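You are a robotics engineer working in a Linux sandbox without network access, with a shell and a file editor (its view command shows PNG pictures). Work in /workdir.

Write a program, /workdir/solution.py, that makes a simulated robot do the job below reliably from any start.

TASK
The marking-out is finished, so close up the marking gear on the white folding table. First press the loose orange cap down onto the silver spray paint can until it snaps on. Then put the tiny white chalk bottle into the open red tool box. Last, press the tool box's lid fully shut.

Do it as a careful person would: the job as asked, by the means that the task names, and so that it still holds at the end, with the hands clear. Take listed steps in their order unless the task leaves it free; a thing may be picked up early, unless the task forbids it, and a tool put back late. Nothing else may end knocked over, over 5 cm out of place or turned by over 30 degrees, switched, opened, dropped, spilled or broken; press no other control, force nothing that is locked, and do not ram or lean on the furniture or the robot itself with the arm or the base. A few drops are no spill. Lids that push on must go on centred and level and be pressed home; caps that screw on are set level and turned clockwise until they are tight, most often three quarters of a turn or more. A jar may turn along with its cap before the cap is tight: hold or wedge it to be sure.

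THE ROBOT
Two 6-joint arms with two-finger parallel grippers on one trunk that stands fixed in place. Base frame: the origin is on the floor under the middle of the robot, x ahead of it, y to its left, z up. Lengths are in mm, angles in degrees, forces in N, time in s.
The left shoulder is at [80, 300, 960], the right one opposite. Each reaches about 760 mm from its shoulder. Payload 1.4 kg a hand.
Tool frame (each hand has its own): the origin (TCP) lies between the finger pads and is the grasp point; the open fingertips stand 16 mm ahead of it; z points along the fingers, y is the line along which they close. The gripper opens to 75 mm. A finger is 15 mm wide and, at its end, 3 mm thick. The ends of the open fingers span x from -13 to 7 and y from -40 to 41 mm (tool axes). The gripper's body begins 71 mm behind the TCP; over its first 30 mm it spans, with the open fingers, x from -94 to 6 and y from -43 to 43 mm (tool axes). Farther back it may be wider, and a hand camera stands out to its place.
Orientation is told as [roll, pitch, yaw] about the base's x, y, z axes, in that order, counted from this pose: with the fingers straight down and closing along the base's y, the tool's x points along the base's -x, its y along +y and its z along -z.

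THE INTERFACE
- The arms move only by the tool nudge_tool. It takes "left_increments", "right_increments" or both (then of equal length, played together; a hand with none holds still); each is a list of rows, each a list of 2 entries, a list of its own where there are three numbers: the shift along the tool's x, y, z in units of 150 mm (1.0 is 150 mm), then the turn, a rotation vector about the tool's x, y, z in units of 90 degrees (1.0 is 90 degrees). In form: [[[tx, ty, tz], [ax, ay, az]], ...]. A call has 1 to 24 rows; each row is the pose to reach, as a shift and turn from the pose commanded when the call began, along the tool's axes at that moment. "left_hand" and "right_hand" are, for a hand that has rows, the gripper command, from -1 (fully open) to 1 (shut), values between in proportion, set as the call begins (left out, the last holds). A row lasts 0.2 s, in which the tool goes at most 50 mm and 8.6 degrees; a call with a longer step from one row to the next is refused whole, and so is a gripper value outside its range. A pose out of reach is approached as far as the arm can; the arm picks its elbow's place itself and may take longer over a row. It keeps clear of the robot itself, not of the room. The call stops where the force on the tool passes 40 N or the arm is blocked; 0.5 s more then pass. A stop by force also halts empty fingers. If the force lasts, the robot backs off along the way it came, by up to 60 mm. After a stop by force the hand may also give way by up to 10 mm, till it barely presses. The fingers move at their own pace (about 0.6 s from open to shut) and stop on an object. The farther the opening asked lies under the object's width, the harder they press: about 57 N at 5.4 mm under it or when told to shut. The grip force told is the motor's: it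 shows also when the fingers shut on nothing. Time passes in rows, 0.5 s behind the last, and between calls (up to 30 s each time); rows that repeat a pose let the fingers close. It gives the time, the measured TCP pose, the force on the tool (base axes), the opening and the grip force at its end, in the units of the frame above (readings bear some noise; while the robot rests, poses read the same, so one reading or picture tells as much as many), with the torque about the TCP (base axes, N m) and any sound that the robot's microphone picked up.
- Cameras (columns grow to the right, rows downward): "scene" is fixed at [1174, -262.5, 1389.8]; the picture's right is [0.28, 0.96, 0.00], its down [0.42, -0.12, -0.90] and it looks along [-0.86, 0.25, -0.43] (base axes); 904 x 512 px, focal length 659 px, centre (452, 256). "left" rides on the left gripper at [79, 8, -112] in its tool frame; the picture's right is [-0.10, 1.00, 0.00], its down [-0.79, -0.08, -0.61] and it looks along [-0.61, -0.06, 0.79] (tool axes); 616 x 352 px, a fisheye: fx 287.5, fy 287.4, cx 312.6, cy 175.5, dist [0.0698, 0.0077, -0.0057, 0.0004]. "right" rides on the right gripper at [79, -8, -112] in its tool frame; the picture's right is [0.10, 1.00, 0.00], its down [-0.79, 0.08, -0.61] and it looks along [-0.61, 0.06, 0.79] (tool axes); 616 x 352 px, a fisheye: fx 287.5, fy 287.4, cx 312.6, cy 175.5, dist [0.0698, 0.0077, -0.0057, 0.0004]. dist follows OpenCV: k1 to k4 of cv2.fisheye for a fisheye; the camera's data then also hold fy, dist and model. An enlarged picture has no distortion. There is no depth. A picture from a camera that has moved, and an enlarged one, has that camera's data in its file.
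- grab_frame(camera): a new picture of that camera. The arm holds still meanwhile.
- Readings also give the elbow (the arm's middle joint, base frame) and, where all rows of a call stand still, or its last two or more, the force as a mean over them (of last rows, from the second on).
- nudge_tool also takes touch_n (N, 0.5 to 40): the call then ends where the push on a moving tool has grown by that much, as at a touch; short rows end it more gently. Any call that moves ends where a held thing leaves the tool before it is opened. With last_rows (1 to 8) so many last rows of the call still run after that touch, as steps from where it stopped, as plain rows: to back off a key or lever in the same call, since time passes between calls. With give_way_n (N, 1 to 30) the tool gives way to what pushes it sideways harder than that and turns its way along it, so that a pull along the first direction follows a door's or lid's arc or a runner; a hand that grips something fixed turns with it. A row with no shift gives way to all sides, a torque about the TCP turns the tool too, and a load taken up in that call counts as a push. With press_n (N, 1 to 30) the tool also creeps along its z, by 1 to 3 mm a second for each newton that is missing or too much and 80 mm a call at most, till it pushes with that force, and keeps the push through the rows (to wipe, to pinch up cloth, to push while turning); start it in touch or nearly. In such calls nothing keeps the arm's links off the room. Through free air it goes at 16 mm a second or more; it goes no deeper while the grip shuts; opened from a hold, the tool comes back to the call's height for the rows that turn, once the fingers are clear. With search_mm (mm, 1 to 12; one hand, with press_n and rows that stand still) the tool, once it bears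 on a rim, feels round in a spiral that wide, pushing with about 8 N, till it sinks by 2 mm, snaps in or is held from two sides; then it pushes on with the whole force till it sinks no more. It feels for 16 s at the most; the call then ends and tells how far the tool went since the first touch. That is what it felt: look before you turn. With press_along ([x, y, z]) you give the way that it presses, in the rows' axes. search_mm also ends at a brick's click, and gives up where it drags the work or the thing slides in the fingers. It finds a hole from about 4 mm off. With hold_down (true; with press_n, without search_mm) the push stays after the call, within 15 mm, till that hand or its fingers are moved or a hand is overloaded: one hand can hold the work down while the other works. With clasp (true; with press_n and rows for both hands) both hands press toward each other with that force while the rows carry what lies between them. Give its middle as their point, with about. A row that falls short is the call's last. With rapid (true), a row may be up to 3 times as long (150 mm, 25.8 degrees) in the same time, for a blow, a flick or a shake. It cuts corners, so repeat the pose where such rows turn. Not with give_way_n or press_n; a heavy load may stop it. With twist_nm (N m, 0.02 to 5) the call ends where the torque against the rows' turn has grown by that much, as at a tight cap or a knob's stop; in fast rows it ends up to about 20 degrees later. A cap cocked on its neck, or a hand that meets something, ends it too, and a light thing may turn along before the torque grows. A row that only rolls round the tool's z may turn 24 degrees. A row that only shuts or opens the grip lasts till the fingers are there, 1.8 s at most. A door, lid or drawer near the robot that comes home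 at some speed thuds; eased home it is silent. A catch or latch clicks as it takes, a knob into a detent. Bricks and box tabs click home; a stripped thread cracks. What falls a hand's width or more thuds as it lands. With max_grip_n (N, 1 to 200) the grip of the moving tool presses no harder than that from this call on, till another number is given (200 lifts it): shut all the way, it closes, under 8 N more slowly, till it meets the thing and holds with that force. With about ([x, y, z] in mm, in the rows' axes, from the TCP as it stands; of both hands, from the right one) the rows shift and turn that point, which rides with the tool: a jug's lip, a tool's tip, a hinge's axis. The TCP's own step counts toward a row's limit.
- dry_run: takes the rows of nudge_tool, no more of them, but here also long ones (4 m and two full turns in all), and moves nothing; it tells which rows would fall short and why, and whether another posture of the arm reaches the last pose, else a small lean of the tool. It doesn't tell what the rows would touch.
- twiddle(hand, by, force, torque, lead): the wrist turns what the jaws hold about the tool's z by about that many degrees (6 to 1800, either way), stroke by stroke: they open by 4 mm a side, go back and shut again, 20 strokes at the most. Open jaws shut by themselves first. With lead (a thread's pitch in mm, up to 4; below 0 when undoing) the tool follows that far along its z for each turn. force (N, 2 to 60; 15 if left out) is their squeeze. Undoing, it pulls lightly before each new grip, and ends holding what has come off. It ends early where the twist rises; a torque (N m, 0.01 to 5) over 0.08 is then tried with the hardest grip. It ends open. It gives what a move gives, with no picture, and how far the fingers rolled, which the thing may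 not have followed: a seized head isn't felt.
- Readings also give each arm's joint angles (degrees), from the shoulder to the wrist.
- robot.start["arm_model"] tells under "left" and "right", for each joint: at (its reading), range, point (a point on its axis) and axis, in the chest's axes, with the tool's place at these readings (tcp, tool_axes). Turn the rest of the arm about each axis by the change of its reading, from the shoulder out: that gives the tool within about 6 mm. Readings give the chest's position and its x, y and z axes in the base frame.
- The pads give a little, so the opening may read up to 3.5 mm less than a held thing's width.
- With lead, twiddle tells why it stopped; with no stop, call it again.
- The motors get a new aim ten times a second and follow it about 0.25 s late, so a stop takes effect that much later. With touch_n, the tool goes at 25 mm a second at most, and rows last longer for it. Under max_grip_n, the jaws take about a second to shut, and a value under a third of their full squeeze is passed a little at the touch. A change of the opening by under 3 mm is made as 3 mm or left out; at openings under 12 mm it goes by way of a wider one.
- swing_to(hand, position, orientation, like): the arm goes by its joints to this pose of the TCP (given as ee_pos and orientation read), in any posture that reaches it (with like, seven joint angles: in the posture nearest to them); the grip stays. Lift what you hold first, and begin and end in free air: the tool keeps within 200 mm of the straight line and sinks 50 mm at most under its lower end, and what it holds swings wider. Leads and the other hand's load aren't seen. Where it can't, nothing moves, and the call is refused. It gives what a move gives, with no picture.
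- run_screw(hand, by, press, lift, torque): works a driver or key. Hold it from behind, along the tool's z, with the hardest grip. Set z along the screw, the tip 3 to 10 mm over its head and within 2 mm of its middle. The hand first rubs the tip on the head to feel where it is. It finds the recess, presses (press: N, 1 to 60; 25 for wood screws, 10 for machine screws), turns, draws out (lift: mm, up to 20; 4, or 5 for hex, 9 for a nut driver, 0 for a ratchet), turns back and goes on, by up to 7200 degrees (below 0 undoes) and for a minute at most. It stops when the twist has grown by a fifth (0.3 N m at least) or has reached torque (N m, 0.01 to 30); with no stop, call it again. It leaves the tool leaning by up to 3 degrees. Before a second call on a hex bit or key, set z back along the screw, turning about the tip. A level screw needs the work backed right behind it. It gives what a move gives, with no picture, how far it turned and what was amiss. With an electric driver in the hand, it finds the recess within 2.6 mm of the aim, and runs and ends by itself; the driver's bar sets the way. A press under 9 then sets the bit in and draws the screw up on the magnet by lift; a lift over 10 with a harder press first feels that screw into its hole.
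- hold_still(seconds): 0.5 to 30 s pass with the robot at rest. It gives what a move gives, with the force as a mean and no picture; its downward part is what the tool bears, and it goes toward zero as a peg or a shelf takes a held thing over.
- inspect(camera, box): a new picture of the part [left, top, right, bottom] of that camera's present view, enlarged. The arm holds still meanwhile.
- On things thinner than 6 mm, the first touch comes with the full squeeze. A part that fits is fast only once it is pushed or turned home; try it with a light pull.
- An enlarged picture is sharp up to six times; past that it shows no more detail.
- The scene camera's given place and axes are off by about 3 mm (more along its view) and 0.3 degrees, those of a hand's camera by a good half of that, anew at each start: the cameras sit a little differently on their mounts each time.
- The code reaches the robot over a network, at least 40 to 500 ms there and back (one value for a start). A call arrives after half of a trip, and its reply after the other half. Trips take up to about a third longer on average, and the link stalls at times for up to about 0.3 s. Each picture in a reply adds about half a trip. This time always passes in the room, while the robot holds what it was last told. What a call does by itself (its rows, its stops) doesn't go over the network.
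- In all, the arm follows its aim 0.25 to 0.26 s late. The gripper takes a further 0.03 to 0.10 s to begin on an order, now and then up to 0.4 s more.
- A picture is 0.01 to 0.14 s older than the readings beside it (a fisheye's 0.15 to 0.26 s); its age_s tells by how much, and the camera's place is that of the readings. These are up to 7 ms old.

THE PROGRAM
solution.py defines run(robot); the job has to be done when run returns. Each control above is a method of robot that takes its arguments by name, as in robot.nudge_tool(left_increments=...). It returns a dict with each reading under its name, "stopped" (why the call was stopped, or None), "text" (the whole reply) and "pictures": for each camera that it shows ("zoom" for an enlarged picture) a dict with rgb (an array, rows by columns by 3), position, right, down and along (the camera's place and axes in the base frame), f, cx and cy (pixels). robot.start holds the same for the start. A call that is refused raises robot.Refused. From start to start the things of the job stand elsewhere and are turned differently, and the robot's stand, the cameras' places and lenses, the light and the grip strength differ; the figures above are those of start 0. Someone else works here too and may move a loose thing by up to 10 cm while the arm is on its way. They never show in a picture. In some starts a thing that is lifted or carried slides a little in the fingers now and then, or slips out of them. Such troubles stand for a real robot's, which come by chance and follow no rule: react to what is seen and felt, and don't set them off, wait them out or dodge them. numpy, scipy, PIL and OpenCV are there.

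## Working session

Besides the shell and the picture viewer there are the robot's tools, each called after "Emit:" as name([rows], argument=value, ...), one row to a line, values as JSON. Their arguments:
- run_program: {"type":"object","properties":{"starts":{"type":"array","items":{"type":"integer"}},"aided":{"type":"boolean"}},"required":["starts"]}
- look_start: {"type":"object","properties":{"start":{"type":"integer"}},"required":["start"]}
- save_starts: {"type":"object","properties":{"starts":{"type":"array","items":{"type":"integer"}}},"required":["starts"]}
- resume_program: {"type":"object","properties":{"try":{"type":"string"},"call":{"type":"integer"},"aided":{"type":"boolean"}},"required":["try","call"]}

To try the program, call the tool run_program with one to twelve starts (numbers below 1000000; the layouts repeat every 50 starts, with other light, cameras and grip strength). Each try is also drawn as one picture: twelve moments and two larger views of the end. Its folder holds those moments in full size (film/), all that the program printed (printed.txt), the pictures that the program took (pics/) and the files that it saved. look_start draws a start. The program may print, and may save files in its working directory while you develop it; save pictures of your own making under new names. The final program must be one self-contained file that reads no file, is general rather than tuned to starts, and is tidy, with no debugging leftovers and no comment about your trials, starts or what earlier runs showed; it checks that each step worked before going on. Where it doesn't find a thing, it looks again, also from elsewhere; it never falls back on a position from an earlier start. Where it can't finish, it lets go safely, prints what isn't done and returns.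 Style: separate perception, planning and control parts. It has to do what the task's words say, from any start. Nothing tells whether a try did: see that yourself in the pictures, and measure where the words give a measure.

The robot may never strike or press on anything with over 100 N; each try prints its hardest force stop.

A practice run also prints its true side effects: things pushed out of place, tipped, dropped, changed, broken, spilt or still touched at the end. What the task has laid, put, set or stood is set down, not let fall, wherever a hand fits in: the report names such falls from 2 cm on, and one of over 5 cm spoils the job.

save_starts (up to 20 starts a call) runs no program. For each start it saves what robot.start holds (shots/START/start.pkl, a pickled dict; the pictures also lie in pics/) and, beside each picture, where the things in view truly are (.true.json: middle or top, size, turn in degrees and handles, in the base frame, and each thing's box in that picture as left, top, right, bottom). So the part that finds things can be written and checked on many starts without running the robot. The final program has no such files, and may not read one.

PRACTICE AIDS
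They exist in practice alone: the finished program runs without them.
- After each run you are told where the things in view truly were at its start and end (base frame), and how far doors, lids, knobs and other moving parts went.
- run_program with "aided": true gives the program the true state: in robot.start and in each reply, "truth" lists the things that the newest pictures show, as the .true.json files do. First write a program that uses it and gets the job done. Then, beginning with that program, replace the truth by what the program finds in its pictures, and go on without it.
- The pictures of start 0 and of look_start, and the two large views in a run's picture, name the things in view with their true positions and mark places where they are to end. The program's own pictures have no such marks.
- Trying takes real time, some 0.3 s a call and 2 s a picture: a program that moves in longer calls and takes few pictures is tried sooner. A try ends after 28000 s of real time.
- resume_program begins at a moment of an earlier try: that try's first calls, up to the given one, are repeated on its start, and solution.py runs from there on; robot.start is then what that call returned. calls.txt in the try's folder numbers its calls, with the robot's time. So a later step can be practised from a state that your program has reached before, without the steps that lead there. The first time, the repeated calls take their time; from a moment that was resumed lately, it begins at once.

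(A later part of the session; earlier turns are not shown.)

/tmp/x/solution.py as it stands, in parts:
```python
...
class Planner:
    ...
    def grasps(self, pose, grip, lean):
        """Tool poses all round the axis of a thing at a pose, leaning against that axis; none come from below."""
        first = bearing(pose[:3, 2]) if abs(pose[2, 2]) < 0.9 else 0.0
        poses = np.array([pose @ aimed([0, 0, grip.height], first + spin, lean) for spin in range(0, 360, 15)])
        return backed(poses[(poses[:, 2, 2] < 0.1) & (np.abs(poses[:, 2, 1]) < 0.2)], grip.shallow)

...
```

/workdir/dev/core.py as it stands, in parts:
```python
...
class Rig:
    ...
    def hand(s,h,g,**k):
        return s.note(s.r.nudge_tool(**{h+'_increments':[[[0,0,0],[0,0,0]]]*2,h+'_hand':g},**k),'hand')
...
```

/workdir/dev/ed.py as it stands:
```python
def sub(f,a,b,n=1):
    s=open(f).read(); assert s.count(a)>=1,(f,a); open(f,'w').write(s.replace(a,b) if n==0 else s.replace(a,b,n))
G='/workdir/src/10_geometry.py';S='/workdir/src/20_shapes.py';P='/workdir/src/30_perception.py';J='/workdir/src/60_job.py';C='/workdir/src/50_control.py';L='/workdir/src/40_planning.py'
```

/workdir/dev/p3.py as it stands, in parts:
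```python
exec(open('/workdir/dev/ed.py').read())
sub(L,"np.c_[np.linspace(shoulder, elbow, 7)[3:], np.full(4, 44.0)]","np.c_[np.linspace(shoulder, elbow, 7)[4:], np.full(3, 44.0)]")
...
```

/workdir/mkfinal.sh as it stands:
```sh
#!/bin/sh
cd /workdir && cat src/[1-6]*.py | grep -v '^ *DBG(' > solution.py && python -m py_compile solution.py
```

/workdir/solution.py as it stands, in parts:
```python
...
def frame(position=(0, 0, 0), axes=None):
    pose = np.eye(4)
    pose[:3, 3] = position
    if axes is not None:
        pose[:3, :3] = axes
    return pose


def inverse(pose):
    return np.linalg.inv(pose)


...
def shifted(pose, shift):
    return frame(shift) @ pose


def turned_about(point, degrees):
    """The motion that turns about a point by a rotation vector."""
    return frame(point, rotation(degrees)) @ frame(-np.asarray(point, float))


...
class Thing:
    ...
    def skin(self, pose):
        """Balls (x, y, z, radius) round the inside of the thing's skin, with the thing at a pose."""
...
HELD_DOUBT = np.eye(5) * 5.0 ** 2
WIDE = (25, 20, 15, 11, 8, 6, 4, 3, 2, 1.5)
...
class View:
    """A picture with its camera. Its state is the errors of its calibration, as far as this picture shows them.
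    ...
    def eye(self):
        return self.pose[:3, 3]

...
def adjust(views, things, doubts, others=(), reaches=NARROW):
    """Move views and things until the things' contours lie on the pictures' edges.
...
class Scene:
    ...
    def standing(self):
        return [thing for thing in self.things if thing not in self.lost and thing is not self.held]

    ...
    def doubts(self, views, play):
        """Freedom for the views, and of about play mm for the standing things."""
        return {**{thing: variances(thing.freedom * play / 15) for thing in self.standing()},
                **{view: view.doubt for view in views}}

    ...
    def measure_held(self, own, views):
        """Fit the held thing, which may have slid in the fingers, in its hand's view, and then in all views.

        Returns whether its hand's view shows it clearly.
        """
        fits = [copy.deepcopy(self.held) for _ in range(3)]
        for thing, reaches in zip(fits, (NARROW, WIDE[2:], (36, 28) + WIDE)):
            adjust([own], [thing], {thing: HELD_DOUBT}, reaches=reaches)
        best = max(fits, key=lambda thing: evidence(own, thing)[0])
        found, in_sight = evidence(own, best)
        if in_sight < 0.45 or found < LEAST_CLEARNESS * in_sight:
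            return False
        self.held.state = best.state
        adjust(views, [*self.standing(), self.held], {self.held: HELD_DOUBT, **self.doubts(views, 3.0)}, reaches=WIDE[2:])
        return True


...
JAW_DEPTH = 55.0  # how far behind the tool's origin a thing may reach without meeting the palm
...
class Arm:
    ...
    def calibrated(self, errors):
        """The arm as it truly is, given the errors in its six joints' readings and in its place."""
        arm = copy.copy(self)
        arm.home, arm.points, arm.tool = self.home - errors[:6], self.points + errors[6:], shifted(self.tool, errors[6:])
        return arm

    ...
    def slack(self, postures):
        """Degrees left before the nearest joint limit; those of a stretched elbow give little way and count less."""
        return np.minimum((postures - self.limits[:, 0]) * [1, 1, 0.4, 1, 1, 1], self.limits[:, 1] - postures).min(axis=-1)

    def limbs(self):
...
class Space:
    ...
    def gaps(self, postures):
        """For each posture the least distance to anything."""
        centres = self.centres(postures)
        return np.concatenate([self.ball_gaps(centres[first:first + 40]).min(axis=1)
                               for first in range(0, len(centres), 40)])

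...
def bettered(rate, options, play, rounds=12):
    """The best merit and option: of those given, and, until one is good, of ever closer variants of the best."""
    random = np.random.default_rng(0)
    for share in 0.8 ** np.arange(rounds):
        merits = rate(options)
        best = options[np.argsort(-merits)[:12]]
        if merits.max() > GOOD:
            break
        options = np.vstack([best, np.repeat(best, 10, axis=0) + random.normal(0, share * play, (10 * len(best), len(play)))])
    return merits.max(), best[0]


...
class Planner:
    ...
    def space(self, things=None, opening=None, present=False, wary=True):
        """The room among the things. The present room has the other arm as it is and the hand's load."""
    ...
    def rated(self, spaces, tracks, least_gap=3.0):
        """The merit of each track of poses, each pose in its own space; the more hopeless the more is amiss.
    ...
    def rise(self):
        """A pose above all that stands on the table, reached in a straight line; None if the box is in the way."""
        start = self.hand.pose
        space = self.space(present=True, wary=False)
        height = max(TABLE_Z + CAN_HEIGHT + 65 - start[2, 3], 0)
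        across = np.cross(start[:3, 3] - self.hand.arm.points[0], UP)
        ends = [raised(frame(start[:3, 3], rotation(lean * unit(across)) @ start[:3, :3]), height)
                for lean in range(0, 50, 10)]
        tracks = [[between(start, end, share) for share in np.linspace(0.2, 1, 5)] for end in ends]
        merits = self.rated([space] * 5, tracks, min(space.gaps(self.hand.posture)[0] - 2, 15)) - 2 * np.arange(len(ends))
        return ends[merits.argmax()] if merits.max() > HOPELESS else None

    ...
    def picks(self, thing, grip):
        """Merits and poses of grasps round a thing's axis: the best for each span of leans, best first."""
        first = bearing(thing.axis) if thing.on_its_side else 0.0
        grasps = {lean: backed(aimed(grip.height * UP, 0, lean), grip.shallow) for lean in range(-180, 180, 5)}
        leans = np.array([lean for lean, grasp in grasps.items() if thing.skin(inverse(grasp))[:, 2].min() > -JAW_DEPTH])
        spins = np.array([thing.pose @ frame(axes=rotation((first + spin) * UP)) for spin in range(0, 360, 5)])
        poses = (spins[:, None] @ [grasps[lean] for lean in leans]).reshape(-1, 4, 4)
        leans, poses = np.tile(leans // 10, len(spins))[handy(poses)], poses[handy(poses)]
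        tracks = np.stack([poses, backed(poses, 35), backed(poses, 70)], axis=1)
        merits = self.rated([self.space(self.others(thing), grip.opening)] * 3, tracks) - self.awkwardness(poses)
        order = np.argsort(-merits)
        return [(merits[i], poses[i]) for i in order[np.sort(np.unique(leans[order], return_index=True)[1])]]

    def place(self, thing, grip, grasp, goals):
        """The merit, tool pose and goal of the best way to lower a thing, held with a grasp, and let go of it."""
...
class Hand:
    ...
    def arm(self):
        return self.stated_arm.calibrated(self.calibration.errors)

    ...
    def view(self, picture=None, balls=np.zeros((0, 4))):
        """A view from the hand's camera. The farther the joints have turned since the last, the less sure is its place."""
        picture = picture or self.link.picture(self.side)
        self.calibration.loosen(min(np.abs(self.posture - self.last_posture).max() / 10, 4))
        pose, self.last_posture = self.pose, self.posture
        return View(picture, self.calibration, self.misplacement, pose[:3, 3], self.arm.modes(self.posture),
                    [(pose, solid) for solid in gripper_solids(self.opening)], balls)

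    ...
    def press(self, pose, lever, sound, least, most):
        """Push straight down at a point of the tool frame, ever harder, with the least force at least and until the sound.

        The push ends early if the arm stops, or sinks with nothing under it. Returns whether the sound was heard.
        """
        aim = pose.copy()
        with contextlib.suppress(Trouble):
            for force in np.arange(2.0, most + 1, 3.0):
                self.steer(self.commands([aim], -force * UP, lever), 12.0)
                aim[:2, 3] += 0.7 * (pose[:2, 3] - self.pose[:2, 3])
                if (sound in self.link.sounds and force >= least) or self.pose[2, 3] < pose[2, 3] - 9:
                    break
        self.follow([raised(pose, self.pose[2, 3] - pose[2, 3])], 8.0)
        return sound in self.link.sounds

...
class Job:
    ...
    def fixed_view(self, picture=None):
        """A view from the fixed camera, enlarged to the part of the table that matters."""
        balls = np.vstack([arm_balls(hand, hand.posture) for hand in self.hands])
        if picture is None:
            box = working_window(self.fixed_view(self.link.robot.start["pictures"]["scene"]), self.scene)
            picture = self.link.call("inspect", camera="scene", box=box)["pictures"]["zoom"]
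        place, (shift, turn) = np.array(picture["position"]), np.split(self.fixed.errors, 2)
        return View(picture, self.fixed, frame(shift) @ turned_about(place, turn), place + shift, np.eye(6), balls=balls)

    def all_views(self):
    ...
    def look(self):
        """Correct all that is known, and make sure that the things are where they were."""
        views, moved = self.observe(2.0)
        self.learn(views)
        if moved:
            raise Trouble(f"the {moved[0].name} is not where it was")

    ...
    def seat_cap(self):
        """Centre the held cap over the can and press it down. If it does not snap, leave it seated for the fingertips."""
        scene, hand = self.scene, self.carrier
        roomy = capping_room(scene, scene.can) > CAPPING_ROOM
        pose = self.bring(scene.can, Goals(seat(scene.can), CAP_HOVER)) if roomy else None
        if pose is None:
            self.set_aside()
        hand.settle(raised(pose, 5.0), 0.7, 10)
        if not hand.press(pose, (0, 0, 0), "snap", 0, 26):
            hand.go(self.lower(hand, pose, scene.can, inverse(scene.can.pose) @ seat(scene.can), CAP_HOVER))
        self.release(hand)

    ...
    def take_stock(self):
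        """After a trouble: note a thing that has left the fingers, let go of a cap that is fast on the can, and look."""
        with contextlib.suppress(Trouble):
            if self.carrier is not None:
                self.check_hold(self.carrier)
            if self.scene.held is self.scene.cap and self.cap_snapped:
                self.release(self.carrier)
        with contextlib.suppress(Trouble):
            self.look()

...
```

```bash
cd /workdir; cp -r src src_v7; python - <<'E'
exec(open('/workdir/dev/ed.py').read())
sub(P,'''        adjust(views, [*self.standing(), self.held], {self.held: HELD_DOUBT, **self.doubts(views, 3.0)}, reaches=WIDE[2:])
''','''        doubts = {self.held: HELD_DOUBT, **self.doubts(views, 3.0)}
        adjust(views, [*self.standing(), self.held], doubts, reaches=WIDE[2:])
''')
sub(L,'''        arm.home, arm.points, arm.tool = self.home - errors[:6], self.points + errors[6:], shifted(self.tool, errors[6:])
''','''        arm.home = self.home - errors[:6]
        arm.points, arm.tool = self.points + errors[6:], shifted(self.tool, errors[6:])
''')
sub(L,'''        return np.minimum((postures - self.limits[:, 0]) * [1, 1, 0.4, 1, 1, 1], self.limits[:, 1] - postures).min(axis=-1)
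''','''        low, high = self.limits.T
        return np.minimum((postures - low) * [1, 1, 0.4, 1, 1, 1], high - postures).min(axis=-1)
''')
sub(L,'''        options = np.vstack([best, np.repeat(best, 10, axis=0) + random.normal(0, share * play, (10 * len(best), len(play)))])
''','''        variants = np.repeat(best, 10, axis=0) + random.normal(0, share * play, (10 * len(best), len(play)))
        options = np.vstack([best, variants])
''')
sub(L,'''        merits = self.rated([space] * 5, tracks, min(space.gaps(self.hand.posture)[0] - 2, 15)) - 2 * np.arange(len(ends))
''','''        least_gap = min(space.gaps(self.hand.posture)[0] - 2, 15)
        merits = self.rated([space] * 5, tracks, least_gap) - 2 * np.arange(len(ends))
''')
sub(L,'''        leans = np.array([lean for lean, grasp in grasps.items() if thing.skin(inverse(grasp))[:, 2].min() > -JAW_DEPTH])
''','''        leans = np.array([lean for lean in grasps if thing.skin(inverse(grasps[lean]))[:, 2].min() > -JAW_DEPTH])
''')
sub(C,'''"""A view from the hand's camera. The farther the joints have turned since the last, the less sure is its place."""''',
'''"""A view from the hand's camera, whose place is the less sure the more the joints have turned meanwhile."""''')
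sub(C,'''        """Push straight down at a point of the tool frame, ever harder, with the least force at least and until the sound.

        The push ends early if the arm stops, or sinks with nothing under it. Returns whether the sound was heard.
''','''        """Push straight down at a point of the tool frame, ever harder, up to the most force.

        The push ends once the sound has come and the least force is reached, or if the arm stops, or sinks with
        nothing under it. Returns whether the sound was heard.
''')
sub(J,'''        return View(picture, self.fixed, frame(shift) @ turned_about(place, turn), place + shift, np.eye(6), balls=balls)
''','''        motion = frame(shift) @ turned_about(place, turn)
        return View(picture, self.fixed, motion, place + shift, np.eye(6), balls=balls)
''')
sub(J,'''"""Centre the held cap over the can and press it down. If it does not snap, leave it seated for the fingertips."""''',
'''"""Centre the held cap over the can and press it down. If it does not snap, leave it seated there."""''')
sub(J,'''"""After a trouble: note a thing that has left the fingers, let go of a cap that is fast on the can, and look."""''',
'''"""After a trouble: note what has left the fingers, let go of a cap that is fast on the can, and look."""''')
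E
./mkfinal.sh; awk 'length>120{print FNR": "$0}' solution.py; grep -c DBG solution.py; cat mk.sh; ls runs | tail -15
```

```text
0
#!/bin/sh
cd /workdir && cat src/[1-6]*.py dev/dbg.py > solution.py && python -m pyflakes solution.py 2>/dev/null; python -m py_compile solution.py
032_start15
032_start3
032_start4
032_start5
032_start6
033_start11
033_start12
033_start15
033_start4
033_start7
033_start8
034_start11
034_start28
034_start29
034_start8
```

Emit:
run_program(starts=[163,166,170,174,177,178], aided=true)

```text
start 163: the program ran to its end; ended at 241 s after 149 calls; force stops 0; side effects: none; picture: runs/035_start163/film.png
truly, at the start (base frame, mm): marking paint can middle [373.0, 91.0, 842.0], turned 170.0 degrees; chalk bottle middle [271.0, -53.0, 777.0], turned 51.0 degrees; tool box middle [530.0, 10.0, 801.0], turned -90.0 degrees; tool box lid middle [705.0, 10.0, 957.0], turned to 105.0 degrees (shut 0.0, open 105.0); delivery note middle [420.0, 390.0, 740.0], its own corners [[346.0, 231.0, 740.0], [552.0, 275.0, 740.0], [494.0, 549.0, 740.0], [288.0, 505.0, 740.0]], 100% lying open; marking paint cap middle [260.0, 150.0, 768.0], turned 0.0 degrees; white screw carton middle [472.0, -465.0, 875.0], turned -4.0 degrees; travel mug lid middle [600.0, 515.0, 938.0], turned 0.0 degrees; travel mug middle [600.0, 515.0, 833.0], turned 0.0 degrees; orange carton back flap middle [744.0, -440.0, 918.0], turned to 118.0 degrees (shut 0.0, open 200.0); anchor box middle [810.0, 270.0, 777.0], turned -12.0 degrees; small grey table middle [575.0, -570.0, 370.0], turned 0.0 degrees
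truly, at the end (base frame, mm): marking paint can middle [373.0, 91.0, 842.0], turned 170.0 degrees; chalk bottle middle [527.0, 17.0, 781.0], turned 48.0 degrees; tool box middle [527.0, 10.0, 801.0], turned -91.0 degrees; tool box lid middle [526.0, 10.0, 907.0], turned to -0.0 degrees (shut 0.0, open 105.0); marking paint cap middle [373.0, 91.0, 933.0], turned 61.0 degrees; white screw carton middle [472.0, -465.0, 875.0], turned -4.0 degrees; delivery note middle [420.0, 390.0, 740.0], its own corners [[346.0, 231.0, 740.0], [552.0, 275.0, 740.0], [494.0, 549.0, 740.0], [288.0, 505.0, 740.0]], 100% lying open; travel mug lid middle [600.0, 515.0, 938.0], turned 0.0 degrees
truly, parts that move: tool box lid turns from 0 (shut) to 105 (open) degrees: 105 at the start, -0 to 105 on the way, -0 at the end; orange carton back flap turns from 0 (shut) to 200 (open) degrees: 118 at the start, 118 to 118 on the way, 118 at the end; site radio volume dial turns from 0 (shut) to 120 (open) degrees: 0 at the start, 0 to 0 on the way, 0 at the end; site radio tuning dial turns from 0 (shut) to 180 (open) degrees: 0 at the start, 0 to 0 on the way, -0 at the end

start 166: the program ran to its end; ended at 247 s after 147 calls; force stops 0; side effects: none; picture: runs/035_start166/film.png
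truly, at the start (base frame, mm): marking paint can middle [448.0, -30.0, 842.0], turned 15.0 degrees; chalk bottle middle [275.0, -149.0, 777.0], turned -134.0 degrees; tool box middle [618.0, -107.0, 801.0], turned -91.0 degrees; tool box lid middle [793.0, -109.0, 957.0], turned to 105.0 degrees (shut 0.0, open 105.0); delivery note middle [470.0, 290.0, 740.0], its own corners [[396.0, 131.0, 740.0], [602.0, 175.0, 740.0], [544.0, 449.0, 740.0], [338.0, 405.0, 740.0]], 100% lying open; travel mug lid middle [650.0, 415.0, 938.0], turned 0.0 degrees; marking paint cap middle [310.0, 50.0, 768.0], turned 0.0 degrees; travel mug middle [650.0, 415.0, 833.0], turned 0.0 degrees; white screw carton middle [522.0, -565.0, 875.0], turned -4.0 degrees; folding plan table middle [628.0, 617.0, 370.0], turned 0.0 degrees
truly, at the end (base frame, mm): marking paint can middle [448.0, -30.0, 842.0], turned 15.0 degrees; tool box middle [616.0, -107.0, 801.0], turned -91.0 degrees; tool box lid middle [615.0, -107.0, 907.0], turned to -0.0 degrees (shut 0.0, open 105.0); marking paint cap middle [448.0, -30.0, 933.0], turned -10.0 degrees; delivery note middle [470.0, 290.0, 740.0], its own corners [[396.0, 131.0, 740.0], [602.0, 175.0, 740.0], [544.0, 449.0, 740.0], [338.0, 405.0, 740.0]], 100% lying open; white screw carton middle [522.0, -565.0, 875.0], turned -4.0 degrees; travel mug lid middle [650.0, 415.0, 938.0], turned 0.0 degrees
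truly, parts that move: tool box lid turns from 0 (shut) to 105 (open) degrees: 105 at the start, -0 to 105 on the way, -0 at the end; site radio volume dial turns from 0 (shut) to 120 (open) degrees: 0 at the start, 0 to 0 on the way, 0 at the end; orange carton back flap turns from 0 (shut) to 200 (open) degrees: 118 at the start, 118 to 118 on the way, 118 at the end; orange carton right flap turns from 0 (shut) to 200 (open) degrees: 128.1 at the start, 128.1 to 128.1 on the way, 128.1 at the end; site radio tuning dial turns from 0 (shut) to 180 (open) degrees: 0 at the start, 0 to 0 on the way, 0 at the end

start 170: the program ran to its end; ended at 248 s after 150 calls; force stops 0; side effects: none; picture: runs/035_start170/film.png
truly, at the start (base frame, mm): marking paint can middle [362.0, 48.0, 842.0], turned -80.0 degrees; chalk bottle middle [350.0, -48.0, 777.0], turned 2.0 degrees; tool box middle [552.0, -85.0, 801.0], turned -91.0 degrees; tool box lid middle [727.0, -88.0, 957.0], turned to 105.0 degrees (shut 0.0, open 105.0); delivery note middle [420.0, 290.0, 740.0], its own corners [[346.0, 131.0, 740.0], [552.0, 175.0, 740.0], [494.0, 449.0, 740.0], [288.0, 405.0, 740.0]], 100% lying open; travel mug lid middle [600.0, 415.0, 938.0], turned 0.0 degrees; travel mug middle [600.0, 415.0, 833.0], turned 0.0 degrees; white screw carton middle [472.0, -565.0, 875.0], turned -4.0 degrees; marking paint cap middle [260.0, 50.0, 768.0], turned 0.0 degrees; folding plan table middle [578.0, 617.0, 370.0], turned 0.0 degrees; orange carton back flap middle [744.0, -540.0, 918.0], turned to 118.0 degrees (shut 0.0, open 200.0); anchor box middle [810.0, 170.0, 777.0], turned -12.0 degrees
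truly, at the end (base frame, mm): marking paint can middle [362.0, 47.0, 842.0], turned -79.0 degrees; tool box middle [552.0, -85.0, 801.0], turned -91.0 degrees; tool box lid middle [551.0, -85.0, 907.0], turned to -0.0 degrees (shut 0.0, open 105.0); marking paint cap middle [362.0, 47.0, 933.0], turned -45.0 degrees; delivery note middle [420.0, 290.0, 740.0], its own corners [[346.0, 131.0, 740.0], [552.0, 175.0, 740.0], [494.0, 449.0, 740.0], [288.0, 405.0, 740.0]], 100% lying open; travel mug lid middle [600.0, 415.0, 938.0], turned 0.0 degrees; white screw carton middle [472.0, -565.0, 875.0], turned -4.0 degrees; travel mug middle [600.0, 415.0, 833.0], turned 0.0 degrees
truly, parts that move: tool box lid turns from 0 (shut) to 105 (open) degrees: 105 at the start, -0 to 105 on the way, -0 at the end; orange carton back flap turns from 0 (shut) to 200 (open) degrees: 118 at the start, 118 to 118 on the way, 118 at the end; site radio volume dial turns from 0 (shut) to 120 (open) degrees: 0 at the start, 0 to 0 on the way, 0 at the end; site radio tuning dial turns from 0 (shut) to 180 (open) degrees: 0 at the start, 0 to 0 on the way, 0 at the end

start 174: the program ran to its end; ended at 262 s after 152 calls; force stops 0; side effects: none; picture: runs/035_start174/film.png
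truly, at the start (base frame, mm): marking paint can middle [360.0, 64.0, 842.0], turned 177.0 degrees; chalk bottle middle [365.0, -73.0, 777.0], turned 68.0 degrees; tool box middle [530.0, -40.0, 801.0], turned -90.0 degrees; tool box lid middle [705.0, -40.0, 957.0], turned to 105.0 degrees (shut 0.0, open 105.0); delivery note middle [420.0, 340.0, 740.0], its own corners [[346.0, 181.0, 740.0], [552.0, 225.0, 740.0], [494.0, 499.0, 740.0], [288.0, 455.0, 740.0]], 100% lying open; marking paint cap middle [260.0, 100.0, 768.0], turned 0.0 degrees; travel mug lid middle [600.0, 465.0, 938.0], turned 0.0 degrees; travel mug middle [600.0, 465.0, 833.0], turned 0.0 degrees; white screw carton middle [472.0, -515.0, 875.0], turned -4.0 degrees; anchor box middle [810.0, 220.0, 777.0], turned -12.0 degrees; orange carton back flap middle [744.0, -490.0, 918.0], turned to 118.0 degrees (shut 0.0, open 200.0); folding plan table middle [578.0, 667.0, 370.0], turned 0.0 degrees
truly, at the end (base frame, mm): marking paint can middle [360.0, 64.0, 842.0], turned 177.0 degrees; tool box middle [530.0, -40.0, 801.0], turned -90.0 degrees; tool box lid middle [529.0, -40.0, 907.0], turned to -0.0 degrees (shut 0.0, open 105.0); marking paint cap middle [360.0, 64.0, 933.0], turned -13.0 degrees; delivery note middle [420.0, 340.0, 740.0], its own corners [[346.0, 181.0, 740.0], [552.0, 225.0, 740.0], [494.0, 499.0, 740.0], [288.0, 455.0, 740.0]], 100% lying open; white screw carton middle [472.0, -515.0, 875.0], turned -4.0 degrees; travel mug lid middle [600.0, 465.0, 938.0], turned 0.0 degrees; travel mug middle [600.0, 465.0, 833.0], turned 0.0 degrees
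truly, parts that move: tool box lid turns from 0 (shut) to 105 (open) degrees: 105 at the start, -0 to 105 on the way, -0 at the end; orange carton back flap turns from 0 (shut) to 200 (open) degrees: 118 at the start, 118 to 118 on the way, 118 at the end; site radio volume dial turns from 0 (shut) to 120 (open) degrees: 0 at the start, 0 to 0 on the way, 0 at the end; site radio tuning dial turns from 0 (shut) to 180 (open) degrees: 0 at the start, 0 to 0 on the way, 0 at the end

start 177: the program ran to its end; ended at 229 s after 145 calls; force stops 0; side effects: none; picture: runs/035_start177/film.png
truly, at the start (base frame, mm): marking paint can middle [369.0, 148.0, 842.0], turned -131.0 degrees; chalk bottle middle [372.0, 63.0, 777.0], turned 127.0 degrees; tool box middle [534.0, -9.0, 801.0], turned -90.0 degrees; tool box lid middle [709.0, -9.0, 957.0], turned to 105.0 degrees (shut 0.0, open 105.0); delivery note middle [420.0, 390.0, 740.0], its own corners [[346.0, 231.0, 740.0], [552.0, 275.0, 740.0], [494.0, 549.0, 740.0], [288.0, 505.0, 740.0]], 100% lying open; marking paint cap middle [260.0, 150.0, 768.0], turned 0.0 degrees; white screw carton middle [472.0, -465.0, 875.0], turned -4.0 degrees; travel mug lid middle [600.0, 515.0, 938.0], turned 0.0 degrees; travel mug middle [600.0, 515.0, 833.0], turned 0.0 degrees; orange carton back flap middle [744.0, -440.0, 918.0], turned to 118.0 degrees (shut 0.0, open 200.0); anchor box middle [810.0, 270.0, 777.0], turned -12.0 degrees; small grey table middle [575.0, -570.0, 370.0], turned 0.0 degrees
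truly, at the end (base frame, mm): marking paint can middle [369.0, 148.0, 842.0], turned -131.0 degrees; tool box middle [534.0, -9.0, 801.0], turned -90.0 degrees; tool box lid middle [533.0, -9.0, 907.0], turned to -0.0 degrees (shut 0.0, open 105.0); marking paint cap middle [369.0, 148.0, 933.0], turned 60.0 degrees; white screw carton middle [472.0, -465.0, 875.0], turned -4.0 degrees; delivery note middle [420.0, 390.0, 740.0], its own corners [[346.0, 231.0, 740.0], [552.0, 275.0, 740.0], [494.0, 549.0, 740.0], [288.0, 505.0, 740.0]], 100% lying open; travel mug lid middle [600.0, 515.0, 938.0], turned 0.0 degrees
truly, parts that move: tool box lid turns from 0 (shut) to 105 (open) degrees: 105 at the start, -0 to 105 on the way, -0 at the end; orange carton back flap turns from 0 (shut) to 200 (open) degrees: 118 at the start, 118 to 118 on the way, 118 at the end; orange carton right flap turns from 0 (shut) to 200 (open) degrees: 128.1 at the start, 128.1 to 128.1 on the way, 128.1 at the end; site radio volume dial turns from 0 (shut) to 120 (open) degrees: 0 at the start, 0 to 0 on the way, 0 at the end; site radio tuning dial turns from 0 (shut) to 180 (open) degrees: 0 at the start, 0 to 0 on the way, 0 at the end

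start 178: the program ran to its end; ended at 391 s after 198 calls; force stops 0; side effects: none; picture: runs/035_start178/film.png
truly, at the start (base frame, mm): marking paint can middle [408.0, 98.0, 842.0], turned -131.0 degrees; chalk bottle middle [381.0, -108.0, 777.0], turned 75.0 degrees; tool box middle [580.0, -40.0, 801.0], turned -90.0 degrees; tool box lid middle [755.0, -40.0, 957.0], turned to 105.0 degrees (shut 0.0, open 105.0); delivery note middle [470.0, 340.0, 740.0], its own corners [[396.0, 181.0, 740.0], [602.0, 225.0, 740.0], [544.0, 499.0, 740.0], [338.0, 455.0, 740.0]], 100% lying open; marking paint cap middle [310.0, 100.0, 768.0], turned 0.0 degrees; travel mug lid middle [650.0, 465.0, 938.0], turned 0.0 degrees; travel mug middle [650.0, 465.0, 833.0], turned 0.0 degrees; white screw carton middle [522.0, -515.0, 875.0], turned -4.0 degrees
truly, at the end (base frame, mm): marking paint can middle [408.0, 96.0, 842.0], turned -130.0 degrees; tool box middle [584.0, -40.0, 801.0], turned -89.0 degrees; tool box lid middle [583.0, -40.0, 907.0], turned to -0.0 degrees (shut 0.0, open 105.0); marking paint cap middle [408.0, 96.0, 933.0], turned -37.0 degrees; delivery note middle [470.0, 340.0, 740.0], its own corners [[396.0, 181.0, 740.0], [602.0, 225.0, 740.0], [544.0, 499.0, 740.0], [338.0, 455.0, 740.0]], 100% lying open; white screw carton middle [522.0, -515.0, 875.0], turned -4.0 degrees; travel mug lid middle [650.0, 465.0, 938.0], turned 0.0 degrees
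truly, parts that move: tool box lid turns from 0 (shut) to 105 (open) degrees: 105 at the start, -0 to 105 on the way, -0 at the end; orange carton back flap turns from 0 (shut) to 200 (open) degrees: 118 at the start, 118 to 118 on the way, 118 at the end; site radio tuning dial turns from 0 (shut) to 180 (open) degrees: 0 at the start, 0 to 0 on the way, -0 at the end; site radio volume dial turns from 0 (shut) to 120 (open) degrees: 0 at the start, 0 to 0 on the way, 0 at the end
cap_can: the cap did not snap on
```

View /workdir/runs/035_start178/film.png

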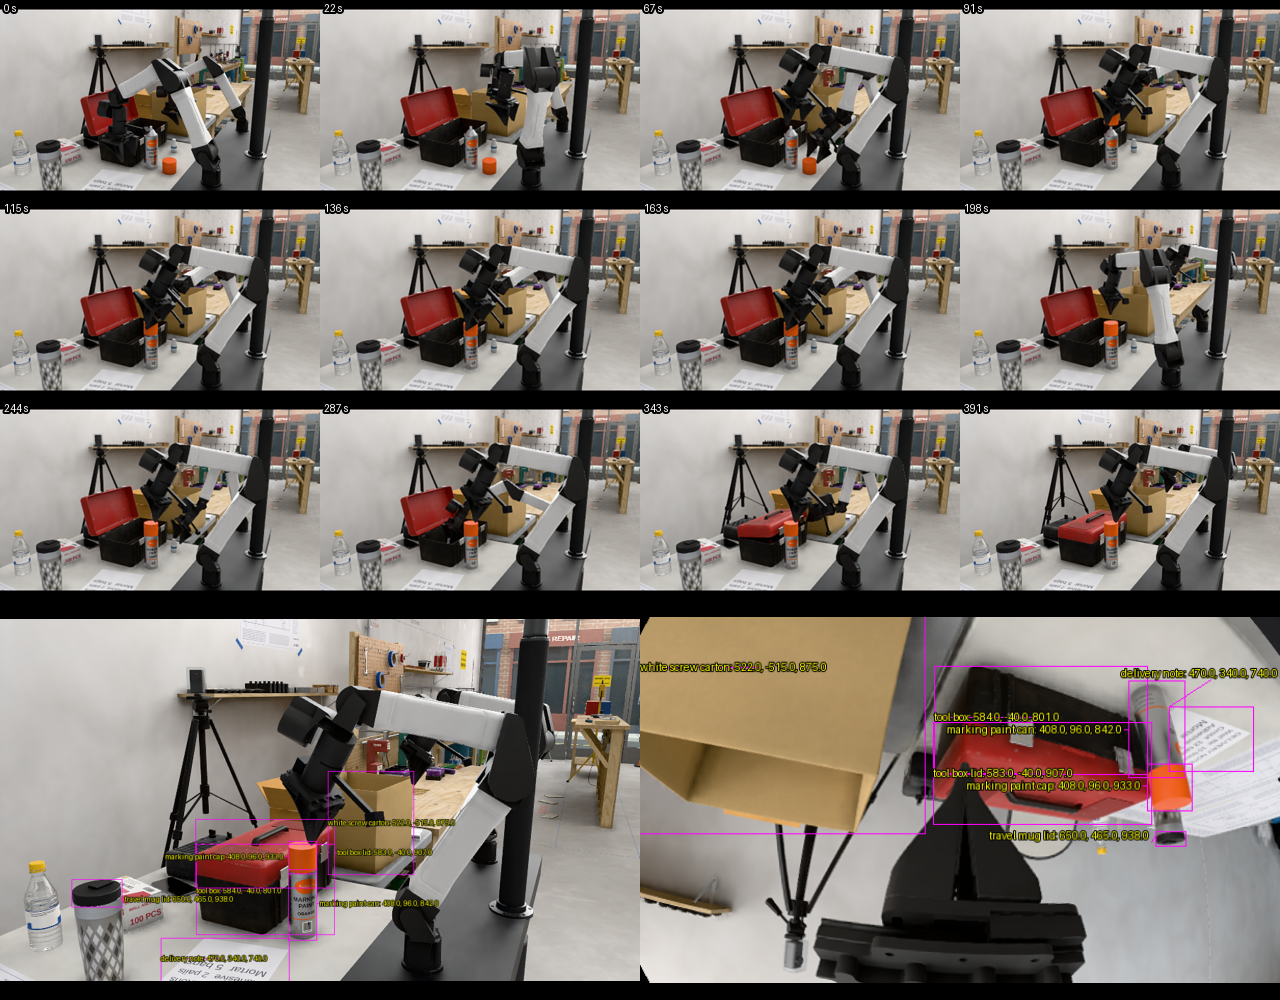

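```bash
cd /workdir; cat runs/035_start178/printed.txt; ls runs/035_start178; sed -n 30,90p runs/035_start178/calls.txt | cut -c1-200
```

```text
cap_can: the cap did not snap on
calls.txt
film
film.png
pics
printed.txt
solution.py
30 91.6 s inspect
31 92.3 s grab_frame
32 93.0 s grab_frame
33 97.8 s nudge_tool
34 99.1 s nudge_tool
35 100.3 s nudge_tool
36 100.9 s inspect
37 101.6 s grab_frame
38 102.2 s grab_frame
39 106.2 s nudge_tool
40 107.5 s nudge_tool
41 108.8 s nudge_tool
42 109.2 s inspect
43 110.0 s grab_frame
44 110.8 s grab_frame
45 115.0 s nudge_tool
46 116.2 s nudge_tool
47 117.4 s nudge_tool
48 118.6 s nudge_tool
49 119.9 s nudge_tool
50 121.1 s nudge_tool
51 122.4 s nudge_tool
52 123.6 s nudge_tool
53 124.8 s nudge_tool
54 126.1 s nudge_tool
55 127.7 s nudge_tool
56 129.0 s nudge_tool
57 130.4 s nudge_tool
58 131.9 s nudge_tool
59 133.3 s nudge_tool
60 134.7 s nudge_tool
61 136.1 s nudge_tool
62 140.7 s nudge_tool
63 143.1 s nudge_tool
64 144.2 s nudge_tool
65 145.4 s nudge_tool
66 146.8 s nudge_tool
67 147.4 s inspect
68 148.1 s grab_frame
69 148.8 s grab_frame
70 153.9 s nudge_tool
71 155.2 s nudge_tool
72 155.8 s inspect
73 156.5 s grab_frame
74 157.2 s grab_frame
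75 161.6 s nudge_tool
76 162.9 s nudge_tool
77 164.3 s nudge_tool
78 166.8 s nudge_tool
79 167.2 s inspect
80 168.0 s grab_frame
81 168.8 s grab_frame
82 172.6 s nudge_tool
83 174.9 s nudge_tool
84 178.6 s nudge_tool
85 179.8 s nudge_tool
86 180.3 s inspect
87 180.9 s grab_frame
88 181.7 s grab_frame
89 186.8 s nudge_tool
90 188.0 s nudge_tool
```

```bash
cd /workdir; ./mk.sh; cat dev/s.sh; cat dev/dbg.py
```

```text
#!/bin/sh
# s.sh RUN a b regex
awk -v a=$2 -v b=$3 '{n=substr($1,2)+0; if(n>=a&&n<=b) print}' /workdir/runs/$1/debug.txt | grep -E "${4:-.}" | sed 's/  */ /g; s/\[ /[/g' | cut -c1-${5:-190}

import pickle as _pickle, time as _time
np.set_printoptions(precision=1,suppress=True,linewidth=200)
LOG=[];TRUTH={};_F=open('debug.txt','w');_T0=_time.time();SNAPS=[];CAL={}
NAMES={'cap':'marking paint cap','can':'marking paint can','bottle':'chalk bottle','tool box':'tool box'}
def _w(*a): print(f"[{len(LOG)} {_time.process_time():.0f}s]",*a,file=_F,flush=True)
_call=Link.call
def _logged(self,name,**a):
    r=_call(self,name,**a)
    for t in r.get('truth',[]) or []: TRUTH[t['name']]=t
    LOG.append((name,{k:(v if 'increments' not in k else [len(v),v[-1]]) for k,v in a.items()},dict(r)))
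    if r.get('heard') or r.get('stopped'): _w('EVENT',r.get('heard'),r.get('stopped'))
    for k in('left_hand','right_hand'):
        if k in a: _w('grip',k,round(a[k],2),r[k[:-4]+'grip_width'],r[k[:-4]+'finger_force'],r[k[:-4]+'ee_pos'])
    return r
Link.call=_logged
def DBG(tag,*a):
    if tag in('box','found','check','held','joint'):
        thing,found,views,scene=a
        if found is None: return _w(tag,thing.name,None)
        t=TRUTH.get(NAMES[thing.name]);mid=found.middle if thing.name!='tool box' else found.foot+[0,0,61]
        if isinstance(thing,CappedCan): mid=found.foot+[0,0,102.5]
        ev=[evidence(v,found,scene.standing()+scene.carried() if tag!='held' else ()) for v in views]
        _w(tag,thing.name,found.state,'err',mid-t['centre'] if t else '',' '.join(f"{e/max(s,.01):.2f}({s:.1f})" for e,s in ev),*([f'{apart(v.correction()@frame(v.pivot),frame(v.pivot))[0]:.0f}/{apart(v.correction(),np.eye(4))[1]:.1f}'+('!' if v.doubt is v.calibration.first_doubt else '') for v in views] if thing.name=='tool box' else []))
        if tag=='joint' and thing.name=='cap' and t and 'marking paint can' in TRUTH: _w('   relative err',(mid-t['centre'])-(scene.can.middle-TRUTH['marking paint can']['centre']),'true off',np.array(t['centre'])-TRUTH['marking paint can']['centre'])
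        SNAPS.append((len(LOG),tag,thing.name,found.state.copy(),[(v.assumed,v.correction()) for v in views])); CAL[len(LOG)]=([v.state.copy() for v in views],[type(t).__name__ for t in scene.things])
    elif tag=='plan':
        def f(x):
            if isinstance(x,np.ndarray): return f"{x[:3,3]} z{x[:3,2].round(2).tolist()}"
            if isinstance(x,LidPlan): return f(x.gripped[0])+f(x.gripped[-1])+f(x.loose[-1])
            return x
        _w(tag,a[0],a[1],*map(f,a[2]))
    else: _w(tag,*a)
_print=print
_run=run
def run(robot):
    for t in robot.start.get('truth',[]): TRUTH[t['name']]=t
    try: _run(robot)
    finally: _pickle.dump((dict(robot.start),LOG),open('log.pkl','wb'));_pickle.dump(SNAPS,open('snaps.pkl','wb'));_pickle.dump(CAL,open('cal.pkl','wb'));_w('end')
```

Emit:
run_program(starts=[178], aided=true)

```text
start 178: the program ran to its end; ended at 295 s after 138 calls; force stops 0; side effects: none; picture: runs/036_start178/film.png
truly, at the start (base frame, mm): marking paint can middle [408.0, 98.0, 842.0], turned -131.0 degrees; chalk bottle middle [381.0, -108.0, 777.0], turned 75.0 degrees; tool box middle [580.0, -40.0, 801.0], turned -90.0 degrees; tool box lid middle [755.0, -40.0, 957.0], turned to 105.0 degrees (shut 0.0, open 105.0); delivery note middle [470.0, 340.0, 740.0], its own corners [[396.0, 181.0, 740.0], [602.0, 225.0, 740.0], [544.0, 499.0, 740.0], [338.0, 455.0, 740.0]], 100% lying open; marking paint cap middle [310.0, 100.0, 768.0], turned 0.0 degrees; travel mug lid middle [650.0, 465.0, 938.0], turned 0.0 degrees; travel mug middle [650.0, 465.0, 833.0], turned 0.0 degrees; white screw carton middle [522.0, -515.0, 875.0], turned -4.0 degrees
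truly, at the end (base frame, mm): marking paint can middle [408.0, 98.0, 842.0], turned -131.0 degrees; tool box middle [587.0, -41.0, 801.0], turned -88.0 degrees; tool box lid middle [586.0, -41.0, 907.0], turned to -0.0 degrees (shut 0.0, open 105.0); marking paint cap middle [408.0, 98.0, 933.0], turned -41.0 degrees; delivery note middle [470.0, 340.0, 740.0], its own corners [[396.0, 181.0, 740.0], [602.0, 225.0, 740.0], [544.0, 499.0, 740.0], [338.0, 455.0, 740.0]], 100% lying open; white screw carton middle [522.0, -515.0, 875.0], turned -4.0 degrees; travel mug lid middle [650.0, 465.0, 938.0], turned 0.0 degrees
truly, parts that move: tool box lid turns from 0 (shut) to 105 (open) degrees: 105 at the start, -0 to 105 on the way, -0 at the end; orange carton back flap turns from 0 (shut) to 200 (open) degrees: 118 at the start, 118 to 118 on the way, 118 at the end; site radio tuning dial turns from 0 (shut) to 180 (open) degrees: 0 at the start, 0 to 0 on the way, 0 at the end; site radio volume dial turns from 0 (shut) to 120 (open) degrees: 0 at the start, 0 to 0 on the way, 0 at the end
```

```bash
cd /workdir; cat > solution.py <<'E'
def run(robot):
    r = robot.start
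    print({k: r[k] for k in r if k.startswith('left_') or k.startswith('right_ee') or k in ('right_grip_width',)})
    for cam in ('scene', 'left', 'right'):
        r = robot.grab_frame(camera=cam)
    r = robot.inspect(camera='scene', box=[380, 80, 680, 400])
    r = robot.grab_frame(camera='left')
    for t in r['truth']:
        if 'paint' in t['name']: print(t)
E
ls runs/035_start178/pics | head -50 | tr '\n' ' '
```

```text
000_left.json 000_left.png 000_right.json 000_right.png 000_scene.json 000_scene.png 008_zoom.json 008_zoom.png 009_left.json 009_left.png 010_right.json 010_right.png 017_zoom.json 017_zoom.png 018_left.json 018_left.png 019_right.json 019_right.png 024_zoom.json 024_zoom.png 025_left.json 025_left.png 026_right.json 026_right.png 034_zoom.json 034_zoom.png 035_left.json 035_left.png 036_right.json 036_right.png 039_zoom.json 039_zoom.png 040_left.json 040_left.png 041_right.json 041_right.png 046_zoom.json 046_zoom.png 047_left.json 047_left.png 048_right.json 048_right.png 053_zoom.json 053_zoom.png 054_left.json 054_left.png 055_right.json 055_right.png 083_zoom.json 083_zoom.png 
```

Emit:
resume_program(try="035_start178", call=61, aided=true)

```text
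start 178: the program ran to its end; ended at 140 s after 5 calls; force stops 0; side effects: marking can/cap is still touched; picture: runs/037_start178/film.png
truly, at the start (base frame, mm): marking paint can middle [408.0, 98.0, 842.0], turned -131.0 degrees; chalk bottle middle [381.0, -108.0, 777.0], turned 75.0 degrees; tool box middle [580.0, -40.0, 801.0], turned -90.0 degrees; tool box lid middle [755.0, -40.0, 957.0], turned to 105.0 degrees (shut 0.0, open 105.0); delivery note middle [470.0, 340.0, 740.0], its own corners [[396.0, 181.0, 740.0], [602.0, 225.0, 740.0], [544.0, 499.0, 740.0], [338.0, 455.0, 740.0]], 100% lying open; marking paint cap middle [310.0, 100.0, 768.0], turned 0.0 degrees; travel mug lid middle [650.0, 465.0, 938.0], turned 0.0 degrees; travel mug middle [650.0, 465.0, 833.0], turned 0.0 degrees; white screw carton middle [522.0, -515.0, 875.0], turned -4.0 degrees
truly, at the end (base frame, mm): marking paint can middle [409.0, 98.0, 843.0], turned -130.0 degrees; chalk bottle middle [381.0, -108.0, 777.0], turned 75.0 degrees; tool box middle [580.0, -40.0, 801.0], turned -90.0 degrees; tool box lid middle [755.0, -40.0, 957.0], turned to 105.0 degrees (shut 0.0, open 105.0); marking paint cap middle [411.0, 98.0, 934.0], turned -37.0 degrees; delivery note middle [470.0, 340.0, 740.0], its own corners [[396.0, 181.0, 740.0], [602.0, 225.0, 740.0], [544.0, 499.0, 740.0], [338.0, 455.0, 740.0]], 100% lying open; travel mug lid middle [650.0, 465.0, 938.0], turned 0.0 degrees
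truly, parts that move: tool box lid turns from 0 (shut) to 105 (open) degrees: 105 at the start, 105 to 105 on the way, 105 at the end
{'left_ee_pos': [258.3, 328.8, 1058.9], 'left_orientation': [-2.0, -31.8, -11.6], 'left_ft_force': [0.4, -0.5, 0.9], 'left_ft_torque': [0.04, 0.03, 0.02], 'left_grip_width': 74.9, 'left_finger_force': 0.1, 'left_joint angles': [-16.6, -29.5, 0.0, 110.2, 71.5, 73.7, -24.7], 'left_elbow': [-45.1, 269.0, 1189.9], 'right_ee_pos': [400.9, 113.5, 956.1], 'right_grip_width': 65.0}
{'name': 'marking paint can', 'centre': [409.0, 98.0, 843.0], 'size': [66.0, 66.0, 205.0], 'yaw': -130.0, 'tilt': 1, 'foot_top_z': [740.0, 946.0]}
{'name': 'marking paint cap', 'centre': [411.0, 98.0, 934.0], 'size': [68.0, 66.0, 57.0], 'yaw': -37.0, 'tilt': 1, 'foot_top_z': [905.0, 963.0]}
```

```bash
cd /workdir; for d in runs/03[0-6]*; do [ -f $d/debug.txt ] && echo -n "$(grep -E ' press .*snap' $d/debug.txt | head -1 | awk '{print $4}') "; done; echo; grep -E ' press ' runs/036_start178/debug.txt | head -12; grep -l "did not snap" runs/0[23]*/printed.txt
```

```text
14.0 14.0 14.0 14.0 14.0 2.0 14.0 14.0 26.0 14.0 14.0 14.0 14.0 14.0 14.0 14.0 14.0 14.0 14.0 14.0 14.0 14.0 14.0 
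[43 76s] press 2.0 [-0.8  0.   0.1] 
[44 76s] press 5.0 [-1.2  0.5 -1.3] 
[45 76s] press 8.0 [-1.8  0.8 -2.7] 
[46 76s] press 11.0 [-3.1  0.7 -4.5] 
[47 76s] press 14.0 [-3.7  0.7 -6.8] snap
[126 111s] press 2.0 [-1.5 -0.1  1.2] snapclick
[127 111s] press 5.0 [-1.6 -0.3  0.1] snapclick
[128 111s] press 8.0 [-1.8 -0.1 -0.7] snapclick
[129 111s] press 11.0 [-2.3  0.5 -1.6] snapclick
[130 111s] press 14.0 [-1.9  0.  -2.7] snapclick
runs/031_start59/printed.txt
runs/035_start178/printed.txt
```

```bash
cd /workdir; ./mkfinal.sh; grep -c -E "DBG|truth|open\(" solution.py; md5sum solution.py
```

```text
0
420a9d65c98e2ccbec714d70c72f5628  solution.py
```

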